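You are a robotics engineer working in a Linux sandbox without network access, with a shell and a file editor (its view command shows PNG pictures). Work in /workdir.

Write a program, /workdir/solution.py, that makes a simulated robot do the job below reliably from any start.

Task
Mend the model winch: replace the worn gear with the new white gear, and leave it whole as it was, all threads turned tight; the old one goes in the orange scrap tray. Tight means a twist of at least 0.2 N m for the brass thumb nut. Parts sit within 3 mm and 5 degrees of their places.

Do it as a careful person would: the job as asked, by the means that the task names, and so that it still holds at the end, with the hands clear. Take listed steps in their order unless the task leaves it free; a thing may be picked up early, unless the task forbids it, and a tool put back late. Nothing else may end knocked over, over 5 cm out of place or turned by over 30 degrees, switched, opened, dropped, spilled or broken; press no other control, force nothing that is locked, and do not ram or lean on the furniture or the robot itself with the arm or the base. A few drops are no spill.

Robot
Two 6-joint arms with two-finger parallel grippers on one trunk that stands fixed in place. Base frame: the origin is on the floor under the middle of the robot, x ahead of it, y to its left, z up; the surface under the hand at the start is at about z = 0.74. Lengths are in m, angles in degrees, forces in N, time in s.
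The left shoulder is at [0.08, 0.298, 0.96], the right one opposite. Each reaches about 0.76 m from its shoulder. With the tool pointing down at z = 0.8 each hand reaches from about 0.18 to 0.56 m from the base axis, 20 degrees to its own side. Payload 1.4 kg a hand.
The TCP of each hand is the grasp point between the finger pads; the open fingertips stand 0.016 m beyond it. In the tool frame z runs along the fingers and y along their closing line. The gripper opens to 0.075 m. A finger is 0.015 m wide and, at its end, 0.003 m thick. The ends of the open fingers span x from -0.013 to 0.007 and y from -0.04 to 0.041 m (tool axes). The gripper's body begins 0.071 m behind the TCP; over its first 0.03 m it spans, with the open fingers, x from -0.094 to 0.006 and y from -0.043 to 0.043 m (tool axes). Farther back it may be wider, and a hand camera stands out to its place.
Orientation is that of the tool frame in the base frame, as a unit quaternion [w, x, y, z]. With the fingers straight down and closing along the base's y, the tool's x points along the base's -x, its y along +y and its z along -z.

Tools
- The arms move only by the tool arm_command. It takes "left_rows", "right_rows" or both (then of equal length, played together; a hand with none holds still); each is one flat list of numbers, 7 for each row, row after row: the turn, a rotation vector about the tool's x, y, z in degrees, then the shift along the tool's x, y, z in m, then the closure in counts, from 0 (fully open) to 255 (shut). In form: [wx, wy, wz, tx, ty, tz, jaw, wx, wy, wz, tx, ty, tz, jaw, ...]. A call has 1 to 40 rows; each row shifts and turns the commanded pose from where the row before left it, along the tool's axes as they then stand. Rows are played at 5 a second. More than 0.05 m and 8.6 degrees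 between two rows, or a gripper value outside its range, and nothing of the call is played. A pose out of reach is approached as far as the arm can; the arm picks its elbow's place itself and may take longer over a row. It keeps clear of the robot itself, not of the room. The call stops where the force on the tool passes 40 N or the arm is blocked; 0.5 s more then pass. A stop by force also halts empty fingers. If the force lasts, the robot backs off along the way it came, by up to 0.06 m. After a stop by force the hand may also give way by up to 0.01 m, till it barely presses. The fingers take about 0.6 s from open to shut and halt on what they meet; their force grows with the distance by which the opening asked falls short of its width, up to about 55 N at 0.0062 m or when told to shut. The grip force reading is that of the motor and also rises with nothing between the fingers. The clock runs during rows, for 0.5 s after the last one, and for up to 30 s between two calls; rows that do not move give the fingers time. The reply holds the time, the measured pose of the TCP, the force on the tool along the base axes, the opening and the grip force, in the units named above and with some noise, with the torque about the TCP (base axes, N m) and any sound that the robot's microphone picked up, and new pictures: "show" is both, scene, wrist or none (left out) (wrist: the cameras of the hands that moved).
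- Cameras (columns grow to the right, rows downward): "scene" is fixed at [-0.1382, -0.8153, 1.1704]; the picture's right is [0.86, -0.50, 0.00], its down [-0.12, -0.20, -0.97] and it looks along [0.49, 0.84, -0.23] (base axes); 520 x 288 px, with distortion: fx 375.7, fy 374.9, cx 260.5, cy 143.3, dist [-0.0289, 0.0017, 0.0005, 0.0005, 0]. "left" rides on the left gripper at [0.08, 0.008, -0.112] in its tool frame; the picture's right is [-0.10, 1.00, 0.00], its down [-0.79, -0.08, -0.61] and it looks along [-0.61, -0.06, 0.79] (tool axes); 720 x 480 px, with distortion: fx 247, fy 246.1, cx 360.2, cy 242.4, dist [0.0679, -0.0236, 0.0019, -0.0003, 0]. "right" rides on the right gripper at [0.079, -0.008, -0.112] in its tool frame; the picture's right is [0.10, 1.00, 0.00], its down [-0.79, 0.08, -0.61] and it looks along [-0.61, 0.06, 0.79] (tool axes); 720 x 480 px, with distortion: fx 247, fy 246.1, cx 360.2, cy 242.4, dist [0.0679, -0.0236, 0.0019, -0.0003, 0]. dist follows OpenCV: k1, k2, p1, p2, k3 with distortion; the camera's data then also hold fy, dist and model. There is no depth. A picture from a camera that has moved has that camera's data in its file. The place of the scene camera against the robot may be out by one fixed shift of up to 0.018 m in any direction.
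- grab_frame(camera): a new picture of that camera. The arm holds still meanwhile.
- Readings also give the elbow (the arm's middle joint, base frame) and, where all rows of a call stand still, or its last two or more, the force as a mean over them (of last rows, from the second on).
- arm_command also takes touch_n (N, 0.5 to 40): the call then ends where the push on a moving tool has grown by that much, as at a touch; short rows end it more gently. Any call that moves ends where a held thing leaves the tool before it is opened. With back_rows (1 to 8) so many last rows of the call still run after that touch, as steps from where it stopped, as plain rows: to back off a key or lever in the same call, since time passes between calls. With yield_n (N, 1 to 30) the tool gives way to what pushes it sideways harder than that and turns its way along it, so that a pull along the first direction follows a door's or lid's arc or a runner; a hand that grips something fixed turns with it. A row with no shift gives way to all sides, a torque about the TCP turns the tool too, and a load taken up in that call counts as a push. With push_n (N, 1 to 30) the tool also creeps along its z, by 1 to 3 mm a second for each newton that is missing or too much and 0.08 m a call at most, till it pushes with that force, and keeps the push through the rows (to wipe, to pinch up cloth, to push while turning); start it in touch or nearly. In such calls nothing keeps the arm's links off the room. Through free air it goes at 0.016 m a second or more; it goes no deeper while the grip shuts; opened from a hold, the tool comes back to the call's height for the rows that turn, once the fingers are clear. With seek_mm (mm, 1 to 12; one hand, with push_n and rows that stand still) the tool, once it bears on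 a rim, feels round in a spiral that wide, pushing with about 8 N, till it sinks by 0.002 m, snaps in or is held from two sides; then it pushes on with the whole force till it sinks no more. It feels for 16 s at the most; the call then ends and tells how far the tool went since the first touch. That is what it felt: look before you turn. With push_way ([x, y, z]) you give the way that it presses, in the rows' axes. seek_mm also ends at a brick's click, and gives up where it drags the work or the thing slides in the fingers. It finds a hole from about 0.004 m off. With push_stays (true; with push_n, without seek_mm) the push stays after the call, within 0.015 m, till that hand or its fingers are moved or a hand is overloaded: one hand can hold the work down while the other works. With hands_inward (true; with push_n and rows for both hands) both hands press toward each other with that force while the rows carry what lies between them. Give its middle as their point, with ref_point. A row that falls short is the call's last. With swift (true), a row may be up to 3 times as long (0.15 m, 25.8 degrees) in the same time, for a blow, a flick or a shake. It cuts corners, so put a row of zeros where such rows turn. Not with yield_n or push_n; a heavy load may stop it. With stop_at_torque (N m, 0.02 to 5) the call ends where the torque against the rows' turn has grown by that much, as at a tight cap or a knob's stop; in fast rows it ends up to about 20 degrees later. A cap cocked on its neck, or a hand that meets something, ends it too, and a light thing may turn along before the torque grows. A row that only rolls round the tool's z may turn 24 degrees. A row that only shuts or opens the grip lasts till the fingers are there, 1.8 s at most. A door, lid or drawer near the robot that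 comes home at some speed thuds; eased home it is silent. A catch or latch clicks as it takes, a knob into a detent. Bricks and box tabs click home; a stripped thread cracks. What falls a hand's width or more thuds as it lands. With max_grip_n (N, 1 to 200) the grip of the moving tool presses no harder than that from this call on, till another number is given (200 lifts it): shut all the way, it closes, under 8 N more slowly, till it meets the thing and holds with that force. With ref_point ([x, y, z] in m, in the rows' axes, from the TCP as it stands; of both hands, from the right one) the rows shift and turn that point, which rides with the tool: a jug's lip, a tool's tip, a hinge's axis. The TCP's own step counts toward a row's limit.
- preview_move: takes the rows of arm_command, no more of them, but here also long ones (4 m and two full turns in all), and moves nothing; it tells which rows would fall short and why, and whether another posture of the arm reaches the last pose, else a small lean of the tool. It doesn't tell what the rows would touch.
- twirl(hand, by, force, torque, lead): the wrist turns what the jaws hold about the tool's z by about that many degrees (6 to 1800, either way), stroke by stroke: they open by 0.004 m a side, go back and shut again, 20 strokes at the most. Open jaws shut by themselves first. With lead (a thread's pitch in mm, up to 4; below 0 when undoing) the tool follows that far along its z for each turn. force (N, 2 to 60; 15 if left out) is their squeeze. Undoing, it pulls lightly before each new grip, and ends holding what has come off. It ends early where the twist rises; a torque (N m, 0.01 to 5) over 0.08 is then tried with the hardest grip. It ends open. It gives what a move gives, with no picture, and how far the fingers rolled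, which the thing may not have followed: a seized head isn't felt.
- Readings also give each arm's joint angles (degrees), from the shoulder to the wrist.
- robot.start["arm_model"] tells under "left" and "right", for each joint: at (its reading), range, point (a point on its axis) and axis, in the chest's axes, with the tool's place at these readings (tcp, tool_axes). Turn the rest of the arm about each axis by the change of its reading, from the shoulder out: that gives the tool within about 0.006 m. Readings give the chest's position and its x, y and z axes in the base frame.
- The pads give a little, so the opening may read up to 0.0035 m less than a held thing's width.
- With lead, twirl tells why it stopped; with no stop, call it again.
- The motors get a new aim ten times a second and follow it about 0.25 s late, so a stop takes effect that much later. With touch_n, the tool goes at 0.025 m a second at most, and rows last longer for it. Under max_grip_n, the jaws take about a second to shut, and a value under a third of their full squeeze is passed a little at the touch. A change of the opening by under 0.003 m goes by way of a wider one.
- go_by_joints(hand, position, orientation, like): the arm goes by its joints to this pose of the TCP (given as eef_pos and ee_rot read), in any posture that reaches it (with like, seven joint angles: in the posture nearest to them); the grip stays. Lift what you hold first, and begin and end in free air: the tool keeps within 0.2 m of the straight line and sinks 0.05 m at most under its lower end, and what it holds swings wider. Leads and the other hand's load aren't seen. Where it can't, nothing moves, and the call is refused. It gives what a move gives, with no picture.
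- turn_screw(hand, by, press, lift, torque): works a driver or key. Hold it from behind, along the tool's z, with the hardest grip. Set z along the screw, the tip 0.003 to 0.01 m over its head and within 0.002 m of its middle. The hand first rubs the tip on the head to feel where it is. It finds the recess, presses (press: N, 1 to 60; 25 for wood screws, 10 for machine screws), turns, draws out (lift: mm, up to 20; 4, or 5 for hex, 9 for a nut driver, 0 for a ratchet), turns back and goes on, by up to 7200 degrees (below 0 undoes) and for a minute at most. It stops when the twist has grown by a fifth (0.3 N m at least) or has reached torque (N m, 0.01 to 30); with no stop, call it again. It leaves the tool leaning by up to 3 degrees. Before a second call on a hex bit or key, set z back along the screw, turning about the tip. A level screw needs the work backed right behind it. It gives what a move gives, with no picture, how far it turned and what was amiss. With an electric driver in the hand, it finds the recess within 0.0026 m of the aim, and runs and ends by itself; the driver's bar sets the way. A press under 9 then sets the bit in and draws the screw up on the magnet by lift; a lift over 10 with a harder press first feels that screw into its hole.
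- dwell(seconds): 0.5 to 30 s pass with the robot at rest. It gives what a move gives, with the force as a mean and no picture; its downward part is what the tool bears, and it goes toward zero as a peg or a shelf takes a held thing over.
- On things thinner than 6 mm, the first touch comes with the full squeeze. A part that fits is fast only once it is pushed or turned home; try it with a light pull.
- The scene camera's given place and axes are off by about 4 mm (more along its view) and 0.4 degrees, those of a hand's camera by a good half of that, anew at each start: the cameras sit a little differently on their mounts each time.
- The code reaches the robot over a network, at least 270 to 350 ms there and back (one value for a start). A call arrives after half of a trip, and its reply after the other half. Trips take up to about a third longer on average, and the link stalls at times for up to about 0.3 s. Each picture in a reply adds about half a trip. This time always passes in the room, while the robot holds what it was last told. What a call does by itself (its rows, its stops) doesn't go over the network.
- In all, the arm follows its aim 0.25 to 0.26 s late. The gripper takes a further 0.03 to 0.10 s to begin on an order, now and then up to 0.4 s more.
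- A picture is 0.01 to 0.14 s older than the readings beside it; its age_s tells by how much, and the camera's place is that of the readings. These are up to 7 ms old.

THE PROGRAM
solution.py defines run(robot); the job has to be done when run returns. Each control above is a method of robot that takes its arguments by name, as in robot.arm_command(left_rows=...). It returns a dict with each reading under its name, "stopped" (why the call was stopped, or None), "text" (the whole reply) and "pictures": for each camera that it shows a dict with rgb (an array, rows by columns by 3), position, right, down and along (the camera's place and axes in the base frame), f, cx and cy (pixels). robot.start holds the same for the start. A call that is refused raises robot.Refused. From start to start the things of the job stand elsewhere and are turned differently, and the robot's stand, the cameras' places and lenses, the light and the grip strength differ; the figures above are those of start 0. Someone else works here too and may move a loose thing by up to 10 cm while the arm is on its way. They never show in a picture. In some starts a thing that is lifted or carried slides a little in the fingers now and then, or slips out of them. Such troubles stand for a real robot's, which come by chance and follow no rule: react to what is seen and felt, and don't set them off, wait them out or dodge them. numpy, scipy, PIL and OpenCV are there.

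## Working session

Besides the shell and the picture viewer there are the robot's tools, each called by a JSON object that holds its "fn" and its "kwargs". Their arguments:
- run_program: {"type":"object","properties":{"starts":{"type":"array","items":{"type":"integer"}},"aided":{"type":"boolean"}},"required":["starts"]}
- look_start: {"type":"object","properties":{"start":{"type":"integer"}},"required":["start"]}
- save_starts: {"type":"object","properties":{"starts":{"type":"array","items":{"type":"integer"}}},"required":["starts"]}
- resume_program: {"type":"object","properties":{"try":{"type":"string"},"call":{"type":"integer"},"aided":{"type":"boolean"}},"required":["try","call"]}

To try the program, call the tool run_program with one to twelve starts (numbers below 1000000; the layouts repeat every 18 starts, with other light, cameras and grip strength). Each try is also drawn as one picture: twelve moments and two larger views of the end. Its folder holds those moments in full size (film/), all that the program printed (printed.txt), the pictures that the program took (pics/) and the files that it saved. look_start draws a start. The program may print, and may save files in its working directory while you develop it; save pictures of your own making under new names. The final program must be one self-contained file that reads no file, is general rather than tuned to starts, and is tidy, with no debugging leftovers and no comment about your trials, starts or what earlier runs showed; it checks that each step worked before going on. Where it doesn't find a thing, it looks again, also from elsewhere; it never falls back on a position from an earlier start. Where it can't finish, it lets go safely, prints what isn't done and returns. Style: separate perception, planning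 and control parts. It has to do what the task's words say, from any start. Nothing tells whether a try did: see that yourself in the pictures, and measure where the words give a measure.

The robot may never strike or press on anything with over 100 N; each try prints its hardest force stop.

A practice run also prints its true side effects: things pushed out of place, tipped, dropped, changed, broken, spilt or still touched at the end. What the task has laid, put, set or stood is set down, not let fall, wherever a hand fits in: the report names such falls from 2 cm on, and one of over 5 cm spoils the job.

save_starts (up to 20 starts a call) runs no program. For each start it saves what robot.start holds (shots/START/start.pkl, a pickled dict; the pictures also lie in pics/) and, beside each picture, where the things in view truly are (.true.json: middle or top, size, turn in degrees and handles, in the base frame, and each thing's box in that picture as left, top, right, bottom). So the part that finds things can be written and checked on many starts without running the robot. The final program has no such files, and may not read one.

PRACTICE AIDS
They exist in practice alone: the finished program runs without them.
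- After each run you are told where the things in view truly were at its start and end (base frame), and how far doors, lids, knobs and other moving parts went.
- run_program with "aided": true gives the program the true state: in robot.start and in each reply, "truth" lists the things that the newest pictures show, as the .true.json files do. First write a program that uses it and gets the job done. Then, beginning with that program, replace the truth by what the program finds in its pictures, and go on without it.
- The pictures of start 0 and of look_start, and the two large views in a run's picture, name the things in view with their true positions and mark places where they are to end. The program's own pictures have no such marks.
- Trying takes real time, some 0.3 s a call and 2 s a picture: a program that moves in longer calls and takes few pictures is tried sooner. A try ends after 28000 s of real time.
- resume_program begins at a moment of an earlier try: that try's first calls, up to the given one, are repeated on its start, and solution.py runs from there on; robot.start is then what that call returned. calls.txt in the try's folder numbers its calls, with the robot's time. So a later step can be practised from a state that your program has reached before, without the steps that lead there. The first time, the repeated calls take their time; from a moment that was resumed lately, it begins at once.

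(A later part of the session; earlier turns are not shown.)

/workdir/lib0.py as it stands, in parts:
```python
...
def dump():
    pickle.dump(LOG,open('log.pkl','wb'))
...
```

```bash
mkdir -p /workdir/src; cd /workdir/src; cat > a_head.py <<'E'
"""Replace the worn gear of the model winch with the new white gear.

All places are given in the winch frame: its origin lies on the repair board under
the middle of the housing, y runs along the bearing bar toward the motor, z is up.
Every hand picture is matched to a model of the winch and its board, which tells
where the fingers truly are; the motor readings only bridge the way between pictures.
"""
import cv2
import numpy as np
from scipy.spatial.transform import Rotation

MM = 0.001
HANDS = ("left", "right")

# ======================================================================================
# Poses
# ======================================================================================

X, Y, Z = np.eye(3)
POINTING_DOWN = np.diag([-1.0, 1.0, -1.0])


def unit(v):
    return v / (np.linalg.norm(v, axis=-1, keepdims=True) + 1e-12)


def turn(axis, degrees):
    return Rotation.from_rotvec(np.radians(degrees) * np.asarray(axis, float)).as_matrix()


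def turn_of(matrix):
    """The rotation vector of a rotation matrix, in degrees."""
    return np.degrees(Rotation.from_matrix(matrix).as_rotvec())


def pose(position=(0, 0, 0), rotation=None):
    result = np.eye(4)
    result[:3, 3] = position
    if rotation is not None:
        result[:3, :3] = rotation
    return result


def inverse(p):
    return pose(-p[:3, :3].T @ p[:3, 3], p[:3, :3].T)


def apply(p, points):
    return np.asarray(points, float) @ p[:3, :3].T + p[:3, 3]


def shifted(p, shift):
    return pose(p[:3, 3] + shift, p[:3, :3])


def turned_about(p, point, axis, degrees):
    rotation = turn(axis, degrees)
    return pose(point + rotation @ (p[:3, 3] - point), rotation @ p[:3, :3])


def yaw_of(p):
    return np.degrees(np.arctan2(p[1, 0] - p[0, 1], p[0, 0] + p[1, 1]))


def tilt_of(p):
    return np.degrees(np.arccos(np.clip(p[2, 2], -1, 1)))


def wrapped(degrees, period=360):
    return (degrees + period / 2) % period - period / 2


def read_pose(reply, hand):
    w, x, y, z = reply[hand + "_ee_rot"]
    return pose(reply[hand + "_eef_pos"], Rotation.from_quat([x, y, z, w]).as_matrix())


E
cat > b_picture.py <<'E'
# ======================================================================================
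# Perception: pictures and edge fitting
# ======================================================================================

# Weights on log(r, g, b) that are higher on the inner side of an edge.
GREEN, NOT_GREEN = (-1, 1, 0), (1, -1, 0)
WARM, COOL = (1, 0, -1), (-1, 0, 1)
BLUE, RED, BROWN = (0, -1, 1), (1, -1, 0), (0.2, -1, 0.2)
DARK, BRIGHT = (-1 / 3, -1 / 3, -1 / 3), (1 / 3, 1 / 3, 1 / 3)


class Picture:
    """A picture of a hand camera, with its lens and the readings that came with it."""

    def __init__(self, reply, hand):
        shot = reply["pictures"][hand]
        self.rgb = np.asarray(shot["rgb"], np.float32)
        self.size = np.array(self.rgb.shape[1::-1])
        self.focal = np.array([shot["f"], shot.get("fy", shot["f"])], float)
        self.centre = np.array([shot["cx"], shot["cy"]], float)
        self.dist = np.array(shot.get("dist", np.zeros(5)), float)
        axes = Rotation.from_matrix(np.array([shot["right"], shot["down"], shot["along"]]).T)
        self.read_camera = pose(shot["position"], axes.as_matrix())
        self.read_tool = read_pose(reply, hand)
        self.gap = reply[hand + "_finger_gap"]
        self.covered = np.zeros(self.rgb.shape[:2], bool)
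        self.camera = None

    def project(self, points):
        """Pixels of points that are given in the camera's frame."""
        depth = np.maximum(points[..., 2], 1e-3)
        x, y = points[..., 0] / depth, points[..., 1] / depth
        r2 = np.minimum(x * x + y * y, 3.2)
        k1, k2, p1, p2, k3 = self.dist
        gain = 1 + r2 * (k1 + r2 * (k2 + r2 * k3))
        bent = np.stack([x * gain + 2 * p1 * x * y + p2 * (r2 + 2 * x * x),
                         y * gain + p1 * (r2 + 2 * y * y) + 2 * p2 * x * y], -1)
        return np.clip(bent * self.focal + self.centre, -5000, 5000)

    def pixels(self, points):
        """Pixels of points that are given in the winch frame."""
        return self.project(apply(inverse(self.camera), points))

    def shows(self, pixels, border=4):
        """Which pixels lie in the picture and clear of the gripper."""
        inside = np.all((pixels >= border) & (pixels < self.size - border), -1)
        at = np.clip(np.round(pixels).astype(int), 0, self.size - 1)
        return inside & ~self.covered[at[..., 1], at[..., 0]]

    def colours(self, pixels):
        at = np.clip(pixels, 0, self.size - 1.001)
        low = at.astype(int)
        u, v = low[..., 0], low[..., 1]
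        a, b = (at - low)[..., :1], (at - low)[..., 1:]
        return ((1 - b) * ((1 - a) * self.rgb[v, u] + a * self.rgb[v, u + 1])
                + b * ((1 - a) * self.rgb[v + 1, u] + a * self.rgb[v + 1, u + 1]))

    def find_edges(self, pixels, normals, contrast, reach):
        """Offset along each normal, and strength, of the best edge within reach pixels."""
        half = 4
        steps = np.arange(-reach - 3, reach + 3.01, 0.5)
        colours = self.colours(pixels[:, None] + steps[:, None] * normals[:, None])
        profile = (np.log(colours + 12) * contrast[:, None]).sum(-1)
        middle = np.arange(half + 2, len(steps) - half - 2)
        response = sum(profile[:, middle - k] - profile[:, middle + k] for k in range(1, half + 1))
        best = np.argmax(response * (1 - 0.3 * (steps[middle] / reach) ** 2), 1)
        row, at = np.arange(len(pixels)), middle[best]
        inner = (colours[row, at - half] + colours[row, at - half - 1]) / 2
        outer = (colours[row, at + half] + colours[row, at + half + 1]) / 2
        window = colours[row[:, None], at[:, None] + np.arange(-half, half + 1)] - outer[:, None]
        span = inner - outer
        share = np.clip((window * span[:, None]).sum(-1) / ((span ** 2).sum(-1)[:, None] + 1e-6), 0, 1)
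        offset = steps[at - half] + 0.5 * (share.sum(1) - (share[:, 0] + share[:, -1]) / 2)
        return offset, response[row, best] / half


class Edges:
    """Sample points on the outlines of a model, each with its direction and contrast."""

    FIELDS = ("point", "along", "outward", "contrast", "least", "rounding", "weight", "fine")

    def __init__(self, **fields):
        self.__dict__.update(fields)

    @classmethod
    def make(cls, point, along, outward, contrast, least, rounding=0.0, weight=1.0, fine=False):
        n = len(point)
        return cls(point=point, along=np.broadcast_to(along, (n, 3)),
                   outward=np.broadcast_to(outward, (n, 3)), contrast=np.broadcast_to(contrast, (n, 3)),
                   least=np.full(n, least), rounding=np.full(n, rounding),
                   weight=np.full(n, weight), fine=np.full(n, fine))

    @classmethod
    def line(cls, start, end, outward, contrast, least, step, **more):
        start, end = np.asarray(start, float), np.asarray(end, float)
        count = max(2, int(np.linalg.norm(end - start) / step) + 1)
        return cls.make(np.linspace(start, end, count), unit(end - start), outward, contrast, least, **more)

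    @classmethod
    def ring(cls, centre, radius, contrast, least, count, **more):
        angle = np.linspace(0, 2 * np.pi, count, endpoint=False)
        outward = np.stack([np.cos(angle), np.sin(angle), 0 * angle], 1)
        return cls.make(centre + radius * outward, np.cross(Z, outward), outward, contrast, least, **more)

    @classmethod
    def join(cls, parts):
        return cls(**{f: np.concatenate([getattr(p, f) for p in parts]) for f in cls.FIELDS})

    def only(self, chosen):
        return Edges(**{f: getattr(self, f)[chosen] for f in self.FIELDS})

    def moved(self, by):
        moved = self.only(slice(None))
        moved.point = apply(by, self.point)
        moved.along, moved.outward = self.along @ by[:3, :3].T, self.outward @ by[:3, :3].T
        return moved

    def seen(self, picture, in_camera):
        """Outline points in the model, their pixels, and outward normals in the picture."""
        side = unit(np.cross(self.along, self.point - inverse(in_camera)[:3, 3]))
        side *= np.sign((side * self.outward).sum(1))[:, None]
        points = self.point + self.rounding[:, None] * side
        pixels = picture.project(apply(in_camera, points))
        tangent = unit(picture.project(apply(in_camera, points + 1e-4 * self.along)) - pixels)
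        normals = np.stack([-tangent[:, 1], tangent[:, 0]], 1)
        beside = picture.project(apply(in_camera, points + 1e-4 * side)) - pixels
        return points, pixels, normals * np.sign((normals * beside).sum(1))[:, None]


class Solid:
    """An upright prism with rounded corners that hides what lies behind it."""

    def __init__(self, centre, half, radius, bottom, top, frame=None):
        self.half, self.radius = np.broadcast_to(half, 2), radius
        self.bottom, self.top = bottom, top
        self.frame = (np.eye(4) if frame is None else frame) @ pose((*centre, 0))

    def moved(self, by):
        return Solid((0, 0), self.half, self.radius, self.bottom, self.top, by @ self.frame)

    def hides(self, points, eye, margin=1.2 * MM):
        into = inverse(self.frame)
        points = apply(into, points)
        ray = apply(into, eye) - points
        rise = np.maximum(ray[:, 2], 1e-6)
        enter = np.clip((self.bottom - margin - points[:, 2]) / rise, 0, 1)
        leave = np.clip((self.top + margin - points[:, 2]) / rise, 0, 1)
        shares = enter[:, None] + (leave - enter)[:, None] * np.linspace(0, 1, 11)
        beyond = np.abs(points[:, None, :2] + shares[..., None] * ray[:, None, :2]) - self.half
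        crossed = (np.linalg.norm(np.maximum(beyond, 0), axis=-1) < self.radius + margin).any(1)
        return crossed & (leave > enter) & (points[:, 2] < self.top - 0.2 * MM)


def in_sight(points, eye, solids):
    clear = np.ones(len(points), bool)
    for solid in solids:
        clear &= ~solid.hides(points, eye)
    return clear


def upright_outline(eye, centre, half, bottom, top, contrast, least, step, inset, rounding=0.0, **more):
    """The four sides (+x, -x, +y, -y) of a box's silhouette as seen from the eye."""
    sides = []
    for outward, along, depth, length in ((X, Y, *half), (-X, Y, *half), (Y, X, *half[::-1]), (-Y, X, *half[::-1])):
        middle = np.array([*centre, 0.0])
        facing = (eye - middle) @ outward > depth
        middle += outward * (depth - rounding) + Z * (bottom + rounding if facing else top - rounding)
        sides.append(Edges.line(middle - along * (length - inset), middle + along * (length - inset),
                                outward + Z * (-0.5 if facing else 0.5), contrast, least, step,
                                rounding=rounding, **more))
    return sides


class Fit:
    """A model's pose in the camera's frame, and how well the picture bears it out."""

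    def __init__(self, in_camera, expected, matched, spread):
        self.in_camera, self.expected, self.matched, self.spread = in_camera, expected, matched, spread
        self.share = matched / max(expected, 1)


def nudged(p, step):
    return p @ pose(step[3:], Rotation.from_rotvec(step[:3]).as_matrix())


def fit_edges(picture, model, guess, doubt, reaches):
    """Move a model from the guess until its edges lie on those of the picture.

    model(eye) gives the edges that can be seen from a place in the model's frame;
    doubt is how far the guess may be out: three turns in degrees, three shifts in m.
    """
    doubt = np.r_[np.radians(doubt[:3]), doubt[3:]]
    step, fit = np.zeros(6), Fit(guess, 0, 0, doubt)
    for reach in reaches:
        current = nudged(guess, step)
        edges = model(inverse(current)[:3, 3])
        edges = edges.only(~edges.fine | (reach <= 3))
        points, pixels, normals = edges.seen(picture, current)
        shown = picture.shows(pixels)
        edges, points, pixels, normals = edges.only(shown), points[shown], pixels[shown], normals[shown]
        if len(points) < 6:
            return Fit(current, 0, 0, doubt)
        offset, strength = picture.find_edges(pixels, normals, edges.contrast, reach)
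        found = pixels + offset[:, None] * normals
        weight = edges.weight * (strength > edges.least) * picture.shows(found)

        def misses(at):
            return ((picture.project(apply(nudged(guess, at), points)) - found) * normals).sum(1)

        slopes = np.stack([misses(step + 1e-6 * e) - misses(step) for e in np.eye(6)], 1) / 1e-6
        base, start = misses(step), step
        for scale in np.geomspace(reach / 2, max(0.4, reach / 6), 5):
            miss = base + slopes @ (step - start)
            trust = weight / (1 + (miss / scale) ** 2) / max(0.7, reach / 4) ** 2
            normal = slopes.T @ (slopes * trust[:, None]) + np.diag(1 / doubt ** 2)
            step = step - np.linalg.solve(normal, slopes.T @ (trust * miss) + step / doubt ** 2)
        matched = int(((np.abs(misses(step)) < 0.9) & (weight > 0)).sum())
        fit = Fit(nudged(guess, step), len(points), matched, np.sqrt(np.diag(np.linalg.inv(normal))))
    return fit


# ======================================================================================
# Perception: the gripper in its own picture
# ======================================================================================

TIP = 16 * MM
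FINGER_LINES = (((7, 2.55, 13), (7, 6.28, -8), (0, 1, 0), 2.3),
                ((7, 8.64, -16), (7, 20.78, -45), (0, 1, 0), 3.4),
                ((-10.42, 0, 10), (-25.9, 0, -12), (-1, -0.3, 0.5), 3.7),
                ((2, 0.06, 16), (-4, 0.06, 16), (0, -1, 0.5), 1.9),
                ((5.94, 0.6, 16), (5.94, 1.6, 16), (0.5, 0, 1), 0.3))
FINGER_HULL = np.array([(7, 0, 16), (7, 3, 16), (-7, 0, 16), (7, 8, -12), (7, 25, -50),
                        (7, 25, -65), (-45, 0, -40)]) * MM


def finger_edges(gap):
    return Edges.join([Edges.line((np.array(a) * MM + Y * gap / 2) * (1, side, 1),
                                  (np.array(b) * MM + Y * gap / 2) * (1, side, 1),
                                  np.array(outward, float) * (1, side, 1), DARK, 0.3, step * MM)
                       for a, b, outward, step in FINGER_LINES for side in (-1, 1)])


def find_mount(picture):
    """The camera's true pose on the tool, from the outline of the open fingers."""
    tool_in_camera = inverse(picture.read_camera) @ picture.read_tool
    edges = finger_edges(picture.gap)
    _, _, normals = edges.seen(picture, tool_in_camera)
    span = np.arange(-9, 9.1) * MM
    shifts = np.stack(np.meshgrid(span, span, span), -1).reshape(-1, 3)
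    pixels = picture.project(apply(tool_in_camera, edges.point + shifts[:, None]))
    light = np.log(picture.rgb.mean(2) + 12)
    outer, inner = (np.clip(np.round(pixels + k * normals).astype(int), 0, picture.size - 1) for k in (1.5, -1.5))
    rise = light[outer[..., 1], outer[..., 0]] - light[inner[..., 1], inner[..., 0]]
    guess = tool_in_camera @ pose(shifts[np.clip(rise, 0, 0.5).sum(1).argmax()])
    fit = fit_edges(picture, lambda eye: edges, guess, [0.01] * 3 + [3 * MM] * 3, (3, 2, 2))
    return inverse(fit.in_camera), fit.share


def cover_gripper(picture, mount):
    """Mark the pixels that show the gripper itself."""
    mask = np.zeros(picture.covered.shape, np.uint8)
    into = inverse(mount)
    for side in (-1, 1):
        corners = picture.project(apply(into, (FINGER_HULL + Y * picture.gap / 2) * (1, side, 1)))
        cv2.fillConvexPoly(mask, cv2.convexHull(np.round(corners).astype(np.int32)), 1)
    rack = picture.project(apply(into, np.array([(7, -45, -60), (7, 45, -60)]) * MM))
    mask[int(rack[:, 1].min()):] = 1
    picture.covered = cv2.dilate(mask, np.ones((7, 7), np.uint8)) > 0


E
cat > c_winch.py <<'E'
# ======================================================================================
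# The winch and its board
# ======================================================================================

BOARD_HEIGHT = 0.753
BOARD_CENTRE, BOARD_HALF = np.array([-40, 0]) * MM, np.array([140, 280]) * MM
HOUSING_HALF, HOUSING_TOP = np.array([35.1, 75]) * MM, 22.1 * MM
RAIL_X, RAIL_Y, RAIL_HALF, RAIL_TOP = -115.2 * MM, 45.2 * MM, np.array([22.4, 4.5]) * MM, 5.3 * MM
STUD_Y, AXLE_Y = 62 * MM, 16.5 * MM
SHOULDER_TOP = 66 * MM

HOUSING_SOLID = Solid((0, 0), HOUSING_HALF - 2 * MM, 2 * MM, 0, HOUSING_TOP - 0.5 * MM)
FRAME_SOLIDS = ([Solid((0, 45 * MM), 0, 11 * MM, HOUSING_TOP, 35 * MM)]
                + [Solid((0, s * STUD_Y), 0, 6.5 * MM, HOUSING_TOP, SHOULDER_TOP) for s in (-1, 1)]
                + [Solid((0, s * STUD_Y), 0, 3 * MM, SHOULDER_TOP, 86 * MM) for s in (-1, 1)]
                + [Solid((0, s * AXLE_Y), 0, 3 * MM, HOUSING_TOP, 72 * MM) for s in (-1, 1)])


def winch_edges(eye, solids):
    """The edges of housing and board that neither the frame nor the given solids hide."""
    rim = upright_outline(eye, (0, 0), HOUSING_HALF, 0, HOUSING_TOP, GREEN, 0.25, 3 * MM, 6 * MM, 2 * MM)
    high = [side for side in rim if side.point[0, 2] > 10 * MM]
    high += [Edges.ring(np.array([a * 28.05, b * 68.25, 22.8]) * MM, 2.5 * MM, NOT_GREEN, 0.15, 10, fine=True)
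             for a in (-1, 1) for b in (-1, 1)]
    for start, end, outward in (((-29.1, 37), (-29.1, 53), -X), ((-27, 35), (-8, 35), -Y), ((-27, 55.1), (-8, 55.1), Y)):
        high.append(Edges.line(np.array([*start, 23.2]) * MM, np.array([*end, 23.2]) * MM, outward, BLUE, 0.25, 2.5 * MM))
    low = upright_outline(eye, BOARD_CENTRE, BOARD_HALF, -12 * MM, 0, WARM, 0.25, 10 * MM, 10 * MM)
    label = upright_outline(eye, (-170.6 * MM, 0), (6.5 * MM, 55.3 * MM), 0, 0, COOL, 0.2, 6 * MM, 2 * MM, fine=True)
    low += [label[0], label[2], label[3]]
    for side in (-1, 1):
        low += upright_outline(eye, (RAIL_X, side * RAIL_Y), RAIL_HALF, 0, RAIL_TOP, BROWN, 0.08,
                               4 * MM, 2 * MM, weight=0.4, fine=True)
        low += upright_outline(eye, (-41.9 * MM, side * 53.3 * MM), (6 * MM, 14.65 * MM), 0, 4.4 * MM, BROWN, 0.08,
                               4 * MM, 3 * MM, weight=0.4, fine=True)[1:]
    low = Edges.join(low)
    edges = Edges.join(high + [low.only(in_sight(low.point, eye, [HOUSING_SOLID]))])
    return edges.only(in_sight(edges.point, eye, FRAME_SOLIDS + solids))


def locate_camera(picture, guess, solids, reaches):
    """The camera's pose in the winch frame, refined from a guess; None if the picture disagrees."""
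    pivot = guess[:3, 3] + 0.13 * guess[:3, 2]
    about = pose(pivot)
    reach = reaches[0]
    fit = fit_edges(picture, lambda eye: winch_edges(eye + pivot, solids).moved(inverse(about)),
                    inverse(guess) @ about, [0.15 * reach] * 3 + [0.6 * reach * MM] * 3, reaches)
    return about @ inverse(fit.in_camera), fit


def plan_view(picture, camera, height, xs, ys):
    """The picture's colours on a level plane, and where that plane is seen."""
    points = np.stack([*np.meshgrid(xs, ys, indexing="ij"), np.full((len(xs), len(ys)), height)], -1)
    pixels = picture.project(apply(inverse(camera), points))
    return picture.colours(pixels), picture.shows(pixels)


def board_guesses(picture, camera):
    """Likely poses of the winch frame in the base frame: a green housing on a wooden board."""
    cell = 6 * MM
    xs, ys = np.arange(-0.25, 1.2, cell), np.arange(-0.95, 0.95, cell)
    colours, seen = plan_view(picture, camera, BOARD_HEIGHT, xs, ys)
    logs = np.log(colours + 12)
    warmth = logs[..., 0] - logs[..., 2]
    grey = np.median(np.log(picture.rgb[-100:, 300:420] + 12) @ np.array(WARM))
    wood = seen * np.where(warmth > grey + 0.35, 1.0, -1.0)
    green = seen * (logs[..., 1] - np.maximum(logs[..., 0], logs[..., 2]) > 0.2)
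    span = np.arange(-58, 59) * cell
    grid = np.stack(np.meshgrid(span, span, indexing="ij"), -1)
    guesses = []
    for yaw in range(0, 360, 6):
        local = grid @ turn(Z, yaw)[:2, :2]
        beyond = (np.abs(local - BOARD_CENTRE) - BOARD_HALF).max(-1)
        housing = (np.abs(local) < HOUSING_HALF + 10 * MM).all(-1)
        board = ((beyond < 0) & ~housing) * 1.0 - ((beyond > 0) & (beyond < 40 * MM))
        score = (cv2.matchTemplate(wood.astype(np.float32), board.astype(np.float32), cv2.TM_CCORR)
                 + 8 * cv2.matchTemplate(green.astype(np.float32), housing.astype(np.float32), cv2.TM_CCORR))
        i, j = np.unravel_index(score.argmax(), score.shape)
        guesses.append((score[i, j], pose((xs[i + 58], ys[j + 58], BOARD_HEIGHT), turn(Z, yaw))))
    return [p for _, p in sorted(guesses, key=lambda g: -g[0])[:5]]


E
cd ..; cat > t_init.py <<'E'
import pickle,json,time,sys
exec(''.join(open('src/'+f).read() for f in ('a_head.py','b_picture.py','c_winch.py')))
np.set_printoptions(precision=1,suppress=True,linewidth=160)
sol=[Solid((0,.0165),0,.021,.024,.036),Solid((0,.0165),0,.011,.024,.048),Solid((0,-.0165),0,.024,.034,.048),Solid((0,-.0165),0,.016,.03,.065),Solid((0,0),(.014,.074),0.0001,.066,.074)]+[Solid((0,b*.062),0,.013,.074,.088) for b in (-1,1)]
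out=[];t0=time.time()
for s in range(54):
    d=pickle.load(open(f'shots/{s}/start.pkl','rb'))
    O=np.array([t['centre'] for c in ('left','scene') for t in json.load(open(f'shots/{s}/pics/000_{c}.true.json'))['things'] if t['name']=='winch housing'][0]);O[2]=.753
    for h in HANDS:
        p=Picture(d,h);m,sh=find_mount(p);cover_gripper(p,m)
        cam=p.read_tool@m
        best=None
        for g in board_guesses(p,cam):
            c,f=locate_camera(p,inverse(g)@cam,sol,(30,24,16,10,6,3,2,2))
            if best is None or f.matched>best[1].matched: best=(c,f,g)
        c,f,g=best;tool=c@inverse(m)
        dp=(tool[:3,3]+O-p.read_tool[:3,3])*1e3;dr=turn_of(tool[:3,:3]@p.read_tool[:3,:3].T)
        out.append((s,h,c,f.share,dp,dr))
        if f.share<.75 or np.abs(dp).max()>8 or sh<.7 or s<3: print(s,h,'mount',round(sh,2),f.matched,f.expected,dp,dr,'guess',(g[:3,3]-O)*1e3,round(yaw_of(g)))
print(time.time()-t0)
ok=[o for o in out if o[3]>=.75]
print(len(ok),np.std([o[4] for o in ok],0),np.mean([o[4] for o in ok],0),np.std([o[5] for o in ok],0),np.mean([o[5] for o in ok],0),np.abs([o[5] for o in ok]).max(0))
pickle.dump(out,open('init.pkl','wb'))
E
python3 t_init.py
```

```text
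0 left mount 0.82 225 290 [-2.  -1.4  3.6] [-0.1 -3.   2.9] guess [-22.   1.   0.] 0
0 right mount 0.93 92 255 [  3.1  19.2 -21.7] [ 4.1 -3.9  2.2] guess [-16. -53.   0.] 0
1 left mount 0.83 229 277 [-3.5  0.9  0.9] [ 1.6 -2.5  0.7] guess [-10. -17.   0.] 0
1 right mount 0.92 112 207 [364.2 342.4   2.2] [  -6.5   -2.2 -179.7] guess [-94. -71.   0.] 180
2 left mount 0.85 236 277 [-3.9 -1.1  0.6] [-0.4 -1.9  2.7] guess [-10.   1.   0.] 6
2 right mount 0.89 176 249 [-8.7 10.1 -0.3] [ 2.6 -2.7  0.4] guess [-10. -35.   0.] 0
3 right mount 0.9 161 249 [-6.1 -0.2 -2.1] [ 0.8  0.4 -0.9] guess [-16.  -1.   0.] 6
4 left mount 0.94 162 228 [-6.2 -5.9  1.7] [-2.  -4.4  1.3] guess [-24.  31.   0.] 0
4 right mount 0.86 107 241 [-29.5  17.1 -36.7] [-4.3 -5.6 -3.1] guess [ 0. 13.  0.] 12
5 left mount 0.9 194 246 [-4.4  8.8 -0.4] [2.2 1.5 1.8] guess [ 16. -37.   0.] 0
6 right mount 0.85 76 241 [-16.1  71.7   9.8] [-5.  -3.3  3.1] guess [ -2. -27.   0.] 0
7 right mount 0.97 121 183 [  6.9   1.9 -15.7] [ 2.7  1.1 -3.2] guess [-18.  11.   0.] 6
8 right mount 0.89 238 289 [-10.9  11.7   1.4] [ 3.3 -3.1 -0.5] guess [-14. -39.   0.] 0
9 right mount 0.88 120 224 [  3.8  -6.1 -16.4] [-0.6  3.3 -2.4] guess [ 2. 55.  0.] 6
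13 left mount 0.96 197 276 [-5.5 -3.2  0.4] [-0.1 -1.3 -0.4] guess [-2.  7.  0.] 0
13 right mount 0.96 126 274 [-23.6   9.7 -17.4] [ 0.6 -5.9 -0.4] guess [ 4. -5.  0.] 0
15 right mount 0.83 141 295 [-23.7  17.6 -21.8] [ 2.6 -8.4  2.3] guess [ -8. -37.   0.] -12
16 left mount 0.96 172 235 [-6.7 -0.3  1.1] [ 0.  -0.5 -2.3] guess [ 8. 11.  0.] 6
17 left mount 0.99 156 201 [-8.   2.5  1.5] [ 0.4 -3.1  2.8] guess [-16.   7.   0.] 6
18 right mount 0.96 105 224 [ -8.   28.7 -14.3] [ 2.6 -6.1  1.5] guess [-10. -53.   0.] 0
19 right mount 0.93 121 233 [-10.1  27.8 -10.6] [ 3.  -4.9  0.6] guess [-16. -47.   0.] -6
20 right mount 0.93 185 232 [-4.8  8.6  1.2] [ 2.5 -2.3  1. ] guess [-16. -65.   0.] -6
22 right mount 0.88 93 193 [-9.5 19.2 14. ] [-6.6  2.6 -3.1] guess [18. 31.  0.] 6
23 left mount 0.9 221 265 [-4.3  8.9 -0.1] [2.3 1.6 1.9] guess [ 16. -37.   0.] 0
24 right mount 0.83 117 277 [-18.3  17.4 -15.3] [ 1.4 -6.8  4.6] guess [  4. -27.   0.] -6
25 right mount 0.9 123 195 [  7.    4.1 -16.3] [ 2.8  1.1 -3.5] guess [-18.   5.   0.] 0
26 right mount 0.92 130 269 [-22.4  19.1 -21.2] [ 3.2 -8.3 -0.2] guess [ -8. -33.   0.] 0
27 right mount 0.76 213 263 [-3.1 -9.2 -1.2] [-2.1  2.6 -2.9] guess [20. 49.  0.] 0
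28 right mount 0.9 113 264 [-15.4   5.2 -23.1] [-2.4 -4.8 -0.6] guess [-2. 23.  0.] -6
31 left mount 1.0 191 256 [-6.6  3.1  5.9] [-0.1 -2.1 -0.3] guess [4. 1. 0.] 12
31 right mount 0.94 148 294 [-4.7 -1.6 -9.6] [ 1.3 -0.8 -0.2] guess [4. 1. 0.] 0
32 right mount 0.89 211 247 [ 4.3 -8.9 -1. ] [-3.4  0.1  0.1] guess [ 2. 43.  0.] 0
33 right mount 0.93 242 275 [-6.5  8.5  1.7] [ 2.8 -3.6  2.1] guess [ -8. -37.   0.] -6
34 right mount 0.78 166 239 [-3.1 -4.6 -1.5] [-2.6 -0.3 -0.1] guess [ 8. 23.  0.] -6
35 left mount 1.0 152 199 [-9.2  3.3  5.4] [ 0.8 -3.6  3. ] guess [-46. -17.   0.] -6
36 right mount 0.92 147 247 [-5.9 14.2 -2.5] [ 2.7 -5.   1.5] guess [-22. -47.   0.] -6
37 right mount 0.93 101 223 [-5.2 24.8 -9.2] [ 3.4 -3.3  0.8] guess [  2. -59.   0.] -12
38 right mount 0.9 108 245 [-7.3 38.2 -0.2] [ 0.5 -2.4  0.5] guess [-16. -35.   0.] 6
40 left mount 1.0 187 278 [ -4.  -14.9  -7.7] [-1.5 -4.6  2. ] guess [-24.  13.   0.] -18
40 right mount 0.96 69 163 [453.6 382.2   3.1] [  -0.6   -9.8 -176.8] guess [  6. -41.   0.] 156
41 left mount 0.88 213 286 [-1.2  8.   3.6] [1.8 2.3 1.7] guess [ 16. -37.   0.] -6
41 right mount 0.79 107 261 [-18.3   3.7 -22.2] [-1.6 -4.2 -2.1] guess [-14.  23.   0.] 6
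43 right mount 0.96 112 170 [  6.8   2.2 -16.3] [ 2.6  1.5 -3.2] guess [-12.   5.   0.] 0
44 right mount 0.86 121 279 [-22.1  21.6 -22.6] [ 3.  -7.2 -0.1] guess [ -8. -39.   0.] 0
45 right mount 0.81 122 252 [ -0.2  -7.1 -15.4] [-1.6  1.3 -2.1] guess [ 2. 31.  0.] 0
46 right mount 0.81 197 293 [ 0.3 -4.6 -0.1] [-2.3 -0.4 -0.1] guess [ 4. 17.  0.] -12
49 right mount 0.89 143 290 [ -4.5  -1.2 -11.8] [ 1.8 -1.6 -0.1] guess [-2. -5.  0.] -6
50 left mount 0.86 43 190 [ -53.9 -385.2  -22. ] [10.8 -5.3 94.5] guess [  68. -227.    0.] -102
50 right mount 0.85 203 247 [ 4.  -8.3 -0.3] [-3.3  0.1 -0.4] guess [ 2. 43.  0.] -6
51 right mount 0.82 125 292 [-18.2  19.2 -16.4] [ 2.5 -7.5  2.3] guess [ -8. -37.   0.] -6
53 left mount 1.0 164 211 [-9.4  2.3  2.3] [ 0.4 -3.6  2.9] guess [-40. -17.   0.] -6
70.00732135772705
71 [3.  4.1 1.2] [-2.9 -0.1  1. ] [1.6 1.9 1.6] [ 0.  -1.5  0.7] [3.4 5.3 4.4]
```

```bash
cd /workdir; cat > t_col.py <<'E'
import pickle,json,time,sys
exec(''.join(open('src/'+f).read() for f in ('a_head.py','b_picture.py','c_winch.py')))
np.set_printoptions(precision=2,suppress=True,linewidth=160)
out=pickle.load(open('init.pkl','rb'));S={}
for s,h,c,sh,dp,dr in out:
    if sh<.75: continue
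    d=pickle.load(open(f'shots/{s}/start.pkl','rb'));p=Picture(d,h);m,_=find_mount(p);cover_gripper(p,m);p.camera=c
    th={t['name']:t for k in ('left','right','scene') for t in json.load(open(f'shots/{s}/pics/000_{k}.true.json'))['things'] if 'centre' in t}
    O=np.array(th['winch housing']['centre']);O[2]=.753
    def col(x0,x1,y0,y1,z,o=(0,0,0)):
        P=np.stack([*np.meshgrid(np.linspace(x0,x1,15),np.linspace(y0,y1,15)),np.full((15,15),z)],-1).reshape(-1,3)*MM+np.array(o)*[1,1,0]
        u=p.pixels(P);ok=p.shows(u)
        return np.median(p.colours(u[ok]),0) if ok.mean()>.5 else None
    C=dict(body=np.median(p.rgb[380:470,300:420].reshape(-1,3),0),wood=col(-160,-60,-250,250,0),table=col(-150,90,290,330,-13),green=col(-33,-25,-60,20,22),blue=col(-27,-15,38,52,23),
      tray=col(-20,20,-20,20,4,np.array(th['orange scrap tray']['centre'])-O),white=col(-12,12,-12,12,12,np.array(th['white gear']['centre'])-O),nut=col(-9,9,53,71,88),red=col(-21,-17,-24,-10,47),worn=col(-17,-14,12,22,35),rail=col(-130,-100,43,47,5),bar=col(-10,10,-40,40,74))
    for ref in ('body','wood'):
        g=C[ref]/C[ref].mean()/(np.ones(3) if ref=='body' else np.array([1.31,1.03,.66]))
        for k,v in C.items():
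            if v is not None:
                L=np.log(v/g+12);S.setdefault((ref,k),[]).append([L[0]-L[1],L[0]-L[2],v.mean()/C['wood'].mean()])
for k,v in S.items(): print(k,len(v),'r-g,r-b,lum',np.percentile(v,2,axis=0),np.median(v,0),np.percentile(v,98,axis=0))
E
python3 t_col.py
```

```text
('body', 'body') 71 r-g,r-b,lum [-0.   -0.    0.12] [0.   0.   0.19] [0.  0.  0.3]
('body', 'wood') 71 r-g,r-b,lum [0.08 0.3  1.  ] [0.13 0.39 1.  ] [0.18 0.47 1.  ]
('body', 'table') 68 r-g,r-b,lum [-0.12 -0.22  1.08] [-0.07 -0.12  1.2 ] [-0.01 -0.03  1.34]
('body', 'green') 51 r-g,r-b,lum [-0.57 -0.23  0.45] [-0.46 -0.13  0.54] [-0.39 -0.08  0.65]
('body', 'blue') 63 r-g,r-b,lum [-0.54 -1.36  0.41] [-0.34 -1.08  0.49] [-0.21 -0.8   0.61]
('body', 'tray') 68 r-g,r-b,lum [0.51 0.92 0.7 ] [0.59 1.25 0.76] [0.66 1.46 0.91]
('body', 'nut') 58 r-g,r-b,lum [0.16 0.97 0.44] [0.21 1.08 0.65] [0.26 1.16 0.74]
('body', 'red') 40 r-g,r-b,lum [0.81 0.9  0.39] [0.88 1.01 0.44] [1.02 1.23 0.55]
('body', 'rail') 71 r-g,r-b,lum [0.19 0.43 0.73] [0.24 0.54 0.83] [0.3  0.65 0.9 ]
('wood', 'body') 71 r-g,r-b,lum [0.03 0.12 0.12] [0.08 0.18 0.19] [0.11 0.27 0.3 ]
('wood', 'wood') 71 r-g,r-b,lum [0.22 0.62 1.  ] [0.23 0.63 1.  ] [0.23 0.64 1.  ]
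('wood', 'table') 68 r-g,r-b,lum [0.01 0.09 1.08] [0.03 0.13 1.2 ] [0.06 0.19 1.34]
('wood', 'green') 51 r-g,r-b,lum [-0.46  0.05  0.45] [-0.37  0.08  0.54] [-0.31  0.12  0.65]
('wood', 'blue') 63 r-g,r-b,lum [-0.43 -1.1   0.41] [-0.26 -0.83  0.49] [-0.14 -0.6   0.61]
('wood', 'tray') 68 r-g,r-b,lum [0.6  1.15 0.7 ] [0.69 1.49 0.76] [0.73 1.65 0.91]
('wood', 'nut') 58 r-g,r-b,lum [0.29 1.2  0.44] [0.3  1.31 0.65] [0.33 1.36 0.74]
('wood', 'red') 40 r-g,r-b,lum [0.89 1.09 0.39] [0.98 1.2  0.44] [1.11 1.42 0.55]
('wood', 'rail') 71 r-g,r-b,lum [0.31 0.7  0.73] [0.34 0.76 0.83] [0.37 0.84 0.9 ]
('body', 'white') 65 r-g,r-b,lum [-0.07 -0.12  0.79] [-0.02 -0.01  1.15] [0.04 0.08 1.33]
('body', 'worn') 45 r-g,r-b,lum [0.15 0.44 0.27] [0.19 0.51 0.36] [0.24 0.59 0.54]
('body', 'bar') 36 r-g,r-b,lum [-0.07 -0.12  0.69] [-0.03 -0.04  1.14] [0.02 0.04 1.27]
('wood', 'white') 65 r-g,r-b,lum [0.06 0.19 0.79] [0.08 0.23 1.15] [0.1  0.27 1.33]
('wood', 'worn') 45 r-g,r-b,lum [0.26 0.64 0.27] [0.28 0.71 0.36] [0.32 0.78 0.54]
('wood', 'bar') 36 r-g,r-b,lum [0.05 0.14 0.69] [0.07 0.19 1.14] [0.1  0.25 1.27]
```

```bash
cd /workdir; python3 - <<'E'
import re
s=open('src/b_picture.py').read()
s=s.replace('''# Weights on log(r, g, b) that are higher on the inner side of an edge.
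GREEN, NOT_GREEN = (-1, 1, 0), (1, -1, 0)
WARM, COOL = (1, 0, -1), (-1, 0, 1)
BLUE, RED, BROWN = (0, -1, 1), (1, -1, 0), (0.2, -1, 0.2)
DARK, BRIGHT = (-1 / 3, -1 / 3, -1 / 3), (1 / 3, 1 / 3, 1 / 3)
''','''# Contrasts: weights on log(r, g, b) whose sum is higher on the inner side of an edge,
# and the range of that sum that counts.
GREEN, NOT_GREEN = (-1, 1, 0, -0.2, 0.45), (1, -1, 0, -0.6, 0.1)
WOOD, PAPER = (1, 0, -1, -0.12, 0.42), (-1, 0, 1, -0.5, 0.1)
BLUE, BROWN = (0, -1, 1, -0.4, 0.8), (0.2, -1, 0.2, -9, 9)
DARK, BRIGHT = (-1 / 3, -1 / 3, -1 / 3, -9, 9), (1 / 3, 1 / 3, 1 / 3, -9, 9)
''')
s=s.replace('''        self.size = np''','''        gripper_grey = np.median(self.rgb[-100:-10, 300:420].reshape(-1, 3), 0) + 1
        self.rgb = self.rgb * (gripper_grey.mean() / gripper_grey)
        self.size = np''')
s=s.replace('''        profile = (np.log(colours + 12) * contrast[:, None]).sum(-1)
''','''        profile = np.clip((np.log(colours + 12) * contrast[:, None, :3]).sum(-1), contrast[:, 3:4], contrast[:, 4:])
''').replace("np.broadcast_to(contrast, (n, 3))","np.broadcast_to(contrast, (n, 5))")
open('src/b_picture.py','w').write(s)
s=open('src/c_winch.py').read()
s=s.replace('WARM, 0.25','WOOD, 0.22').replace('COOL, 0.2','PAPER, 0.15')
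s=s.replace('''    warmth = logs[..., 0] - logs[..., 2]
    grey = np.median(np.log(picture.rgb[-100:, 300:420] + 12) @ np.array(WARM))
    wood = seen * np.where(warmth > grey + 0.35, 1.0, -1.0)
''','''    wood = seen * np.where(logs[..., 0] - logs[..., 2] > 0.2, 1.0, -1.0)
''')
open('src/c_winch.py','w').write(s)
s=open('t_init.py').read().replace("if f.share<.75 or np.abs(dp).max()>8 or sh<.7 or s<3:","if f.share<.6 or np.abs(dp).max()>12 or sh<.7:")
open('t_init.py','w').write(s)
E
python3 t_init.py
cat > src/e_arm.py <<'E'
# ======================================================================================
# Control: one arm
# ======================================================================================

FULL_GAP = 75 * MM


class Trouble(Exception):
    """A step could not be finished."""


class Arm:
    """Moves one hand to true poses in the winch frame, learning its errors from pictures."""

    def __init__(self, robot, hand):
        self.robot, self.hand = robot, hand
        self.reply = robot.start
        self.aim = self.read
        self.jaw = 0
        self.mount = None
        self.sightings = []
        self.heading = np.eye(3)

    @property
    def read(self):
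        return read_pose(self.reply, self.hand)

    @property
    def gap(self):
        return self.reply[self.hand + "_finger_gap"]

    @property
    def force(self):
        return np.array(self.reply.get(self.hand + "_mean force", self.reply[self.hand + "_ft_force"]))

    # --- true poses and readings -------------------------------------------------------

    def learn(self, read, true):
        """Remember that this reading went with this true pose."""
        self.sightings = [s for s in self.sightings if pose_distance(s[1], true) > 30 * MM] + [(read, true)]
        reads, trues = (np.array([s[k][:2, 3] for s in self.sightings]) for k in (0, 1))
        moments = (reads - reads.mean(0)).T @ (trues - trues.mean(0))
        moments += 0.005 * (read[:3, :3] @ true[:3, :3].T)[:2, :2]
        self.heading = turn(Z, yaw_of(moments))

    def nearest_sighting(self, p, column):
        count = len(self.sightings)
        return self.sightings[int(np.argmin([pose_distance(s[column], p) + (30 * MM if k < count - 1 else 0)
                                             for k, s in enumerate(self.sightings)]))]

    def reading_for(self, true):
        read, seen = self.nearest_sighting(true, 1)
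        return pose(read[:3, 3] + self.heading @ (true[:3, 3] - seen[:3, 3]),
                    read[:3, :3] @ seen[:3, :3].T @ true[:3, :3])

    def true_for(self, reading):
        read, seen = self.nearest_sighting(reading, 0)
        return pose(seen[:3, 3] + self.heading.T @ (reading[:3, 3] - read[:3, 3]),
                    seen[:3, :3] @ read[:3, :3].T @ reading[:3, :3])

    @property
    def tool(self):
        return self.true_for(self.read)

    # --- rows --------------------------------------------------------------------------

    def play(self, aims, step=0.03, swing=7.0, rest=0, show=False, **options):
        """Lead the commanded pose through the aims. Tells whether all rows were played."""
        rows, at = [], self.aim
        for aim in aims:
            spin, way = turn_of(at[:3, :3].T @ aim[:3, :3]), aim[:3, 3] - at[:3, 3]
            count = int(max(1, np.ceil(np.linalg.norm(way) / step), np.ceil(np.linalg.norm(spin) / swing)))
            for k in range(count):
                axes = at[:3, :3] @ turn(spin / count, k)
                rows.append([*(spin / count), *(axes.T @ way / count), self.jaw])
            at = aim
        rows += [[0, 0, 0, 0, 0, 0, self.jaw]] * rest
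        for first in range(0, len(rows), 40):
            flat = [float(x) for row in rows[first:first + 40] for x in row]
            shown = {"show": "wrist"} if show and first + 40 >= len(rows) else {}
            self.reply = self.robot.arm_command(**{self.hand + "_rows": flat}, **shown, **options)
            if self.reply["stopped"] or "out of reach" in self.reply["text"]:
                self.aim = self.read
                return False
        self.aim = at
        return True

    def move(self, *targets, **how):
        return self.play([self.reading_for(t) for t in targets], **how)

    def nudge(self, shift, **how):
        return self.play([shifted(self.aim, self.heading @ shift)], **how)

    def set_gap(self, gap, **options):
        self.jaw = float(np.clip(255 * (1 - gap / FULL_GAP), 0, 255))
        self.play([], rest=3, **options)

    # --- pictures ----------------------------------------------------------------------

    def picture(self):
        if self.hand not in self.reply.get("pictures", {}):
            self.reply = {**self.reply, **self.robot.grab_frame(camera=self.hand)}
        picture = Picture(self.reply, self.hand)
        if self.mount is not None:
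            cover_gripper(picture, self.mount)
        return picture

    def look(self, solids):
        """Take a picture and find the true pose in it; its camera is None where that fails."""
        picture = self.picture()
        guess = self.tool @ self.mount
        for reaches in ((5, 3, 2, 2), (14, 9, 5, 3, 2, 2), (28, 20, 14, 9, 5, 3, 2, 2)):
            camera, fit = locate_camera(picture, guess, solids, reaches)
            if fit.share > 0.6 and fit.matched > 50:
                picture.camera, picture.fit = camera, fit
                self.learn(self.read, camera @ inverse(self.mount))
                break
        return picture


def pose_distance(a, b):
    return np.linalg.norm(a[:3, 3] - b[:3, 3]) + 1 * MM * np.linalg.norm(turn_of(a[:3, :3].T @ b[:3, :3]))


E
cat > src/dev_log.py <<'E'
import pickle as _pk
np.set_printoptions(precision=2,suppress=True,linewidth=200)
class Logged:
    def __init__(s,robot): s.r=robot;s.start=robot.start;s.Refused=robot.Refused;s.log=[('start',{},dict(robot.start))];s.notes=[]
    def __getattr__(s,n):
        f=getattr(s.r,n)
        def g(**k):
            r=f(**k);s.log.append((n,k,dict(r)));return r
        return g
    def note(s,*a): s.notes.append((len(s.log)-1,)+a)
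    def dump(s): _pk.dump((s.log,s.notes),open('log.pkl','wb'))
def extra(r): return [l for l in r['text'].split('\n') if not l.startswith(('left_','right_','chest','time_s','left joints','right joints'))]
def truth(r,name):
    T=r.get('truth') or []
    return [(t['centre'],t.get('yaw'),t.get('tilt')) for t in T if t['name']==name and 'centre' in t]
E
cat > src/x1.py <<'E'
SOL=[Solid((0,.0165),0,.021,.024,.036),Solid((0,.0165),0,.011,.024,.048),Solid((0,-.0165),0,.024,.034,.048),Solid((0,-.0165),0,.016,.03,.065),Solid((0,0),(.014,.074),0.0001,.066,.074)]+[Solid((0,b*.062),0,.013,.074,.088) for b in (-1,1)]
def tp(x,y,z,yaw=0): return pose(np.array([x,y,z])*MM,turn(Z,yaw)@POINTING_DOWN)
def boot(robot):
    a=Arm(robot,'left');p=a.picture();a.mount,_=find_mount(p);cover_gripper(p,a.mount);cam=a.read@a.mount
    c,f=max((locate_camera(p,inverse(g)@cam,SOL,(30,24,16,10,6,3,2,2)) for g in board_guesses(p,cam)),key=lambda x:x[1].matched)
    a.learn(a.read,c@inverse(a.mount))
    b=Arm(robot,'right');b.play([pose((0.2,-0.4,1.0),POINTING_DOWN)])
    return a
def align(a,T,sol,tol=.0006,n=6):
    a.move(T,rest=1,show=True)
    for i in range(n):
        p=a.look(sol);t=a.tool;e=T[:3,3]-t[:3,3];er=turn_of(T[:3,:3]@t[:3,:3].T)
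        a.robot.note('look',t,a.mount,p.camera is not None)
        if (np.hypot(*e[:2])<tol and abs(e[2])<.0015) or i==n-1: break
        a.play([pose(a.aim[:3,3]+a.heading@e*.8,turn(a.heading@er,.7)@a.aim[:3,:3])],rest=1,show=True)
    print('align',i,e*1e3,er,p.camera is not None and round(p.fit.share,2))
def run(robot):
    robot=Logged(robot)
    try:
        a=boot(robot)
        align(a,tp(-20,30,140),SOL,.01,2)
        a.set_gap(.042)
        align(a,tp(0,62,112),SOL)
        align(a,tp(0,62,92.5),SOL)
        for k in range(4):
            a.reply=robot.twirl(hand='left',by=-360,force=25,lead=-1.5)
            print(a.reply['time_s'],extra(a.reply),a.tool[:3,3]*1e3,yaw_of(a.tool@pose(rotation=POINTING_DOWN)),a.gap)
            a.look(SOL);robot.note('look',a.tool,a.mount,True);print('   ',a.tool[:3,3]*1e3,truth(a.reply,'brass thumb nut'))
    finally: robot.dump()
E
cat > mk.sh <<'E'
#!/bin/bash
cd /workdir/src; cat [a-g]_*.py ${1:+dev_log.py $@} > ../solution.py
E
chmod +x mk.sh; ./mk.sh x1.py
```

```text
0 right mount 0.93 193 277 [-5.9 15.1 -1.8] [ 2.7 -4.4  1.5] guess [-40. -41.   0.] 12
1 right mount 0.92 191 265 [-14.7  13.6   3. ] [ 3.2 -4.   0.8] guess [-10. -53.   0.] 0
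18 right mount 0.96 192 241 [-5.8 14.2 -1.3] [ 2.7 -4.4  1.5] guess [-40. -41.   0.] 12
19 right mount 0.93 194 234 [-7.5 12.4  1.5] [ 3.3 -3.3  0.8] guess [-28. -47.   0.] 12
22 right mount 0.88 156 184 [  4.  -13.6  -2.1] [-2.8  4.  -1.4] guess [ 6. 25.  0.] 12
36 right mount 0.92 170 249 [-5.2 14.3 -2.2] [ 2.7 -4.9  1.4] guess [-22. -47.   0.] -6
37 right mount 0.93 163 223 [-8.7 12.6  1.5] [ 3.3 -3.2  0.7] guess [ -4. -59.   0.] 0
40 right mount 0.96 103 140 [  5.2 -14.4  -2.8] [-2.6  4.2 -1.3] guess [ 6. 25.  0.] -6
70.47475051879883
97 [2.9 5.3 1.1] [-2.9  0.2  0.7] [1.8 2.1 1.8] [ 0.1 -1.4  0.4] [3.4 5.3 4.6]
```

{"fn": "run_program", "kwargs": {"starts": [8], "aided": true}}

```text
start 8: the program ran to its end; ended at 77 s after 17 calls; force stops 0; side effects: none; picture: runs/008_start8/film.png
truly, at the start (base frame, m): white gear middle [0.505, 0.039, 0.765], turned 19.0 degrees; winch drum middle [0.43, 0.068, 0.798], turned -90.0 degrees; bearing bar middle [0.43, 0.085, 0.823], turned -90.0 degrees; brass thumb nut middle [0.43, 0.147, 0.834], turned -90.0 degrees; brass thumb nut middle [0.43, 0.023, 0.834], turned -90.0 degrees; worn gear middle [0.43, 0.101, 0.789], turned -90.0 degrees; orange scrap tray top [0.449, -0.093, 0.757], turned -107.0 degrees; winch housing middle [0.43, 0.085, 0.796], turned -90.0 degrees; winch repair board middle [0.39, 0.085, 0.75], turned -90.0 degrees; orange scrap tray middle [0.449, -0.093, 0.763], turned -107.0 degrees; winch leaflet middle [0.678, 0.241, 0.873], turned -96.0 degrees; folded club t-shirt middle [0.39, -0.313, 0.771], turned -89.0 degrees; folded club t-shirt middle [0.398, -0.308, 0.75], turned -91.0 degrees
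truly, at the end (base frame, m): white gear middle [0.505, 0.039, 0.765], turned 18.0 degrees; winch drum middle [0.43, 0.068, 0.798], turned -90.0 degrees; bearing bar middle [0.429, 0.084, 0.823], turned -90.0 degrees; brass thumb nut middle [0.429, 0.146, 0.834], turned -62.0 degrees; brass thumb nut middle [0.43, 0.022, 0.834], turned -90.0 degrees; worn gear middle [0.429, 0.101, 0.789], turned -90.0 degrees; orange scrap tray top [0.449, -0.093, 0.757], turned -107.0 degrees; winch housing middle [0.43, 0.084, 0.796], turned -90.0 degrees; winch repair board middle [0.39, 0.085, 0.75], turned -90.0 degrees; winch leaflet middle [0.678, 0.241, 0.873], turned -96.0 degrees; orange scrap tray middle [0.449, -0.093, 0.763], turned -107.0 degrees; folded club t-shirt middle [0.39, -0.313, 0.771], turned -89.0 degrees; folded club t-shirt middle [0.398, -0.308, 0.75], turned -91.0 degrees; teal club t-shirt middle [0.704, -0.107, 0.775], its own corners (two of the hem, then the upper outer ends) [[0.73, -0.15, 0.741], [0.693, -0.11, 0.741], [0.729, 0.003, 0.741], [0.738, -0.077, 0.741]], the middle of its top edge [0.723, -0.083, 0.806], 16% lying open
align 0 [-1.98 -1.86 -0.52] [0.06 0.49 0.02] 0.94
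align 3 [0.36 0.06 0.11] [-0.06  0.01  0.03] 0.98
align 1 [-0.3  -0.15 -0.72] [0.02 0.19 0.03] 0.96
67.1 ['fingers rolled: -60.0', 'strokes: 1', 'stopped: the grip shut on nothing'] [18.15 79.09 83.52] 45.04404364931001 0.0
    [18.57 81.07 84.57] [([0.429, 0.146, 0.834], -62.0, 0), ([0.43, 0.022, 0.834], -90.0, 0)]
70.1 ['fingers rolled: 0.0', 'strokes: 0', 'stopped: the jaws are shut, and hold nothing'] [18.67 81.07 84.57] 45.19143371069412 0.0
    [18.5  81.   84.68] [([0.429, 0.146, 0.834], -62.0, 0), ([0.43, 0.022, 0.834], -90.0, 0)]
73.1 ['fingers rolled: 0.0', 'strokes: 0', 'stopped: the jaws are shut, and hold nothing'] [18.5  81.   84.68] 45.16874644973911 0.0
    [18.53 80.95 84.72] [([0.429, 0.146, 0.834], -62.0, 0), ([0.43, 0.022, 0.834], -90.0, 0)]
76.0 ['fingers rolled: 0.0', 'strokes: 0', 'stopped: the jaws are shut, and hold nothing'] [18.63 80.95 84.72] 45.15980669352253 0.0
    [18.58 80.88 84.76] [([0.429, 0.146, 0.834], -62.0, 0), ([0.43, 0.022, 0.834], -90.0, 0)]
```

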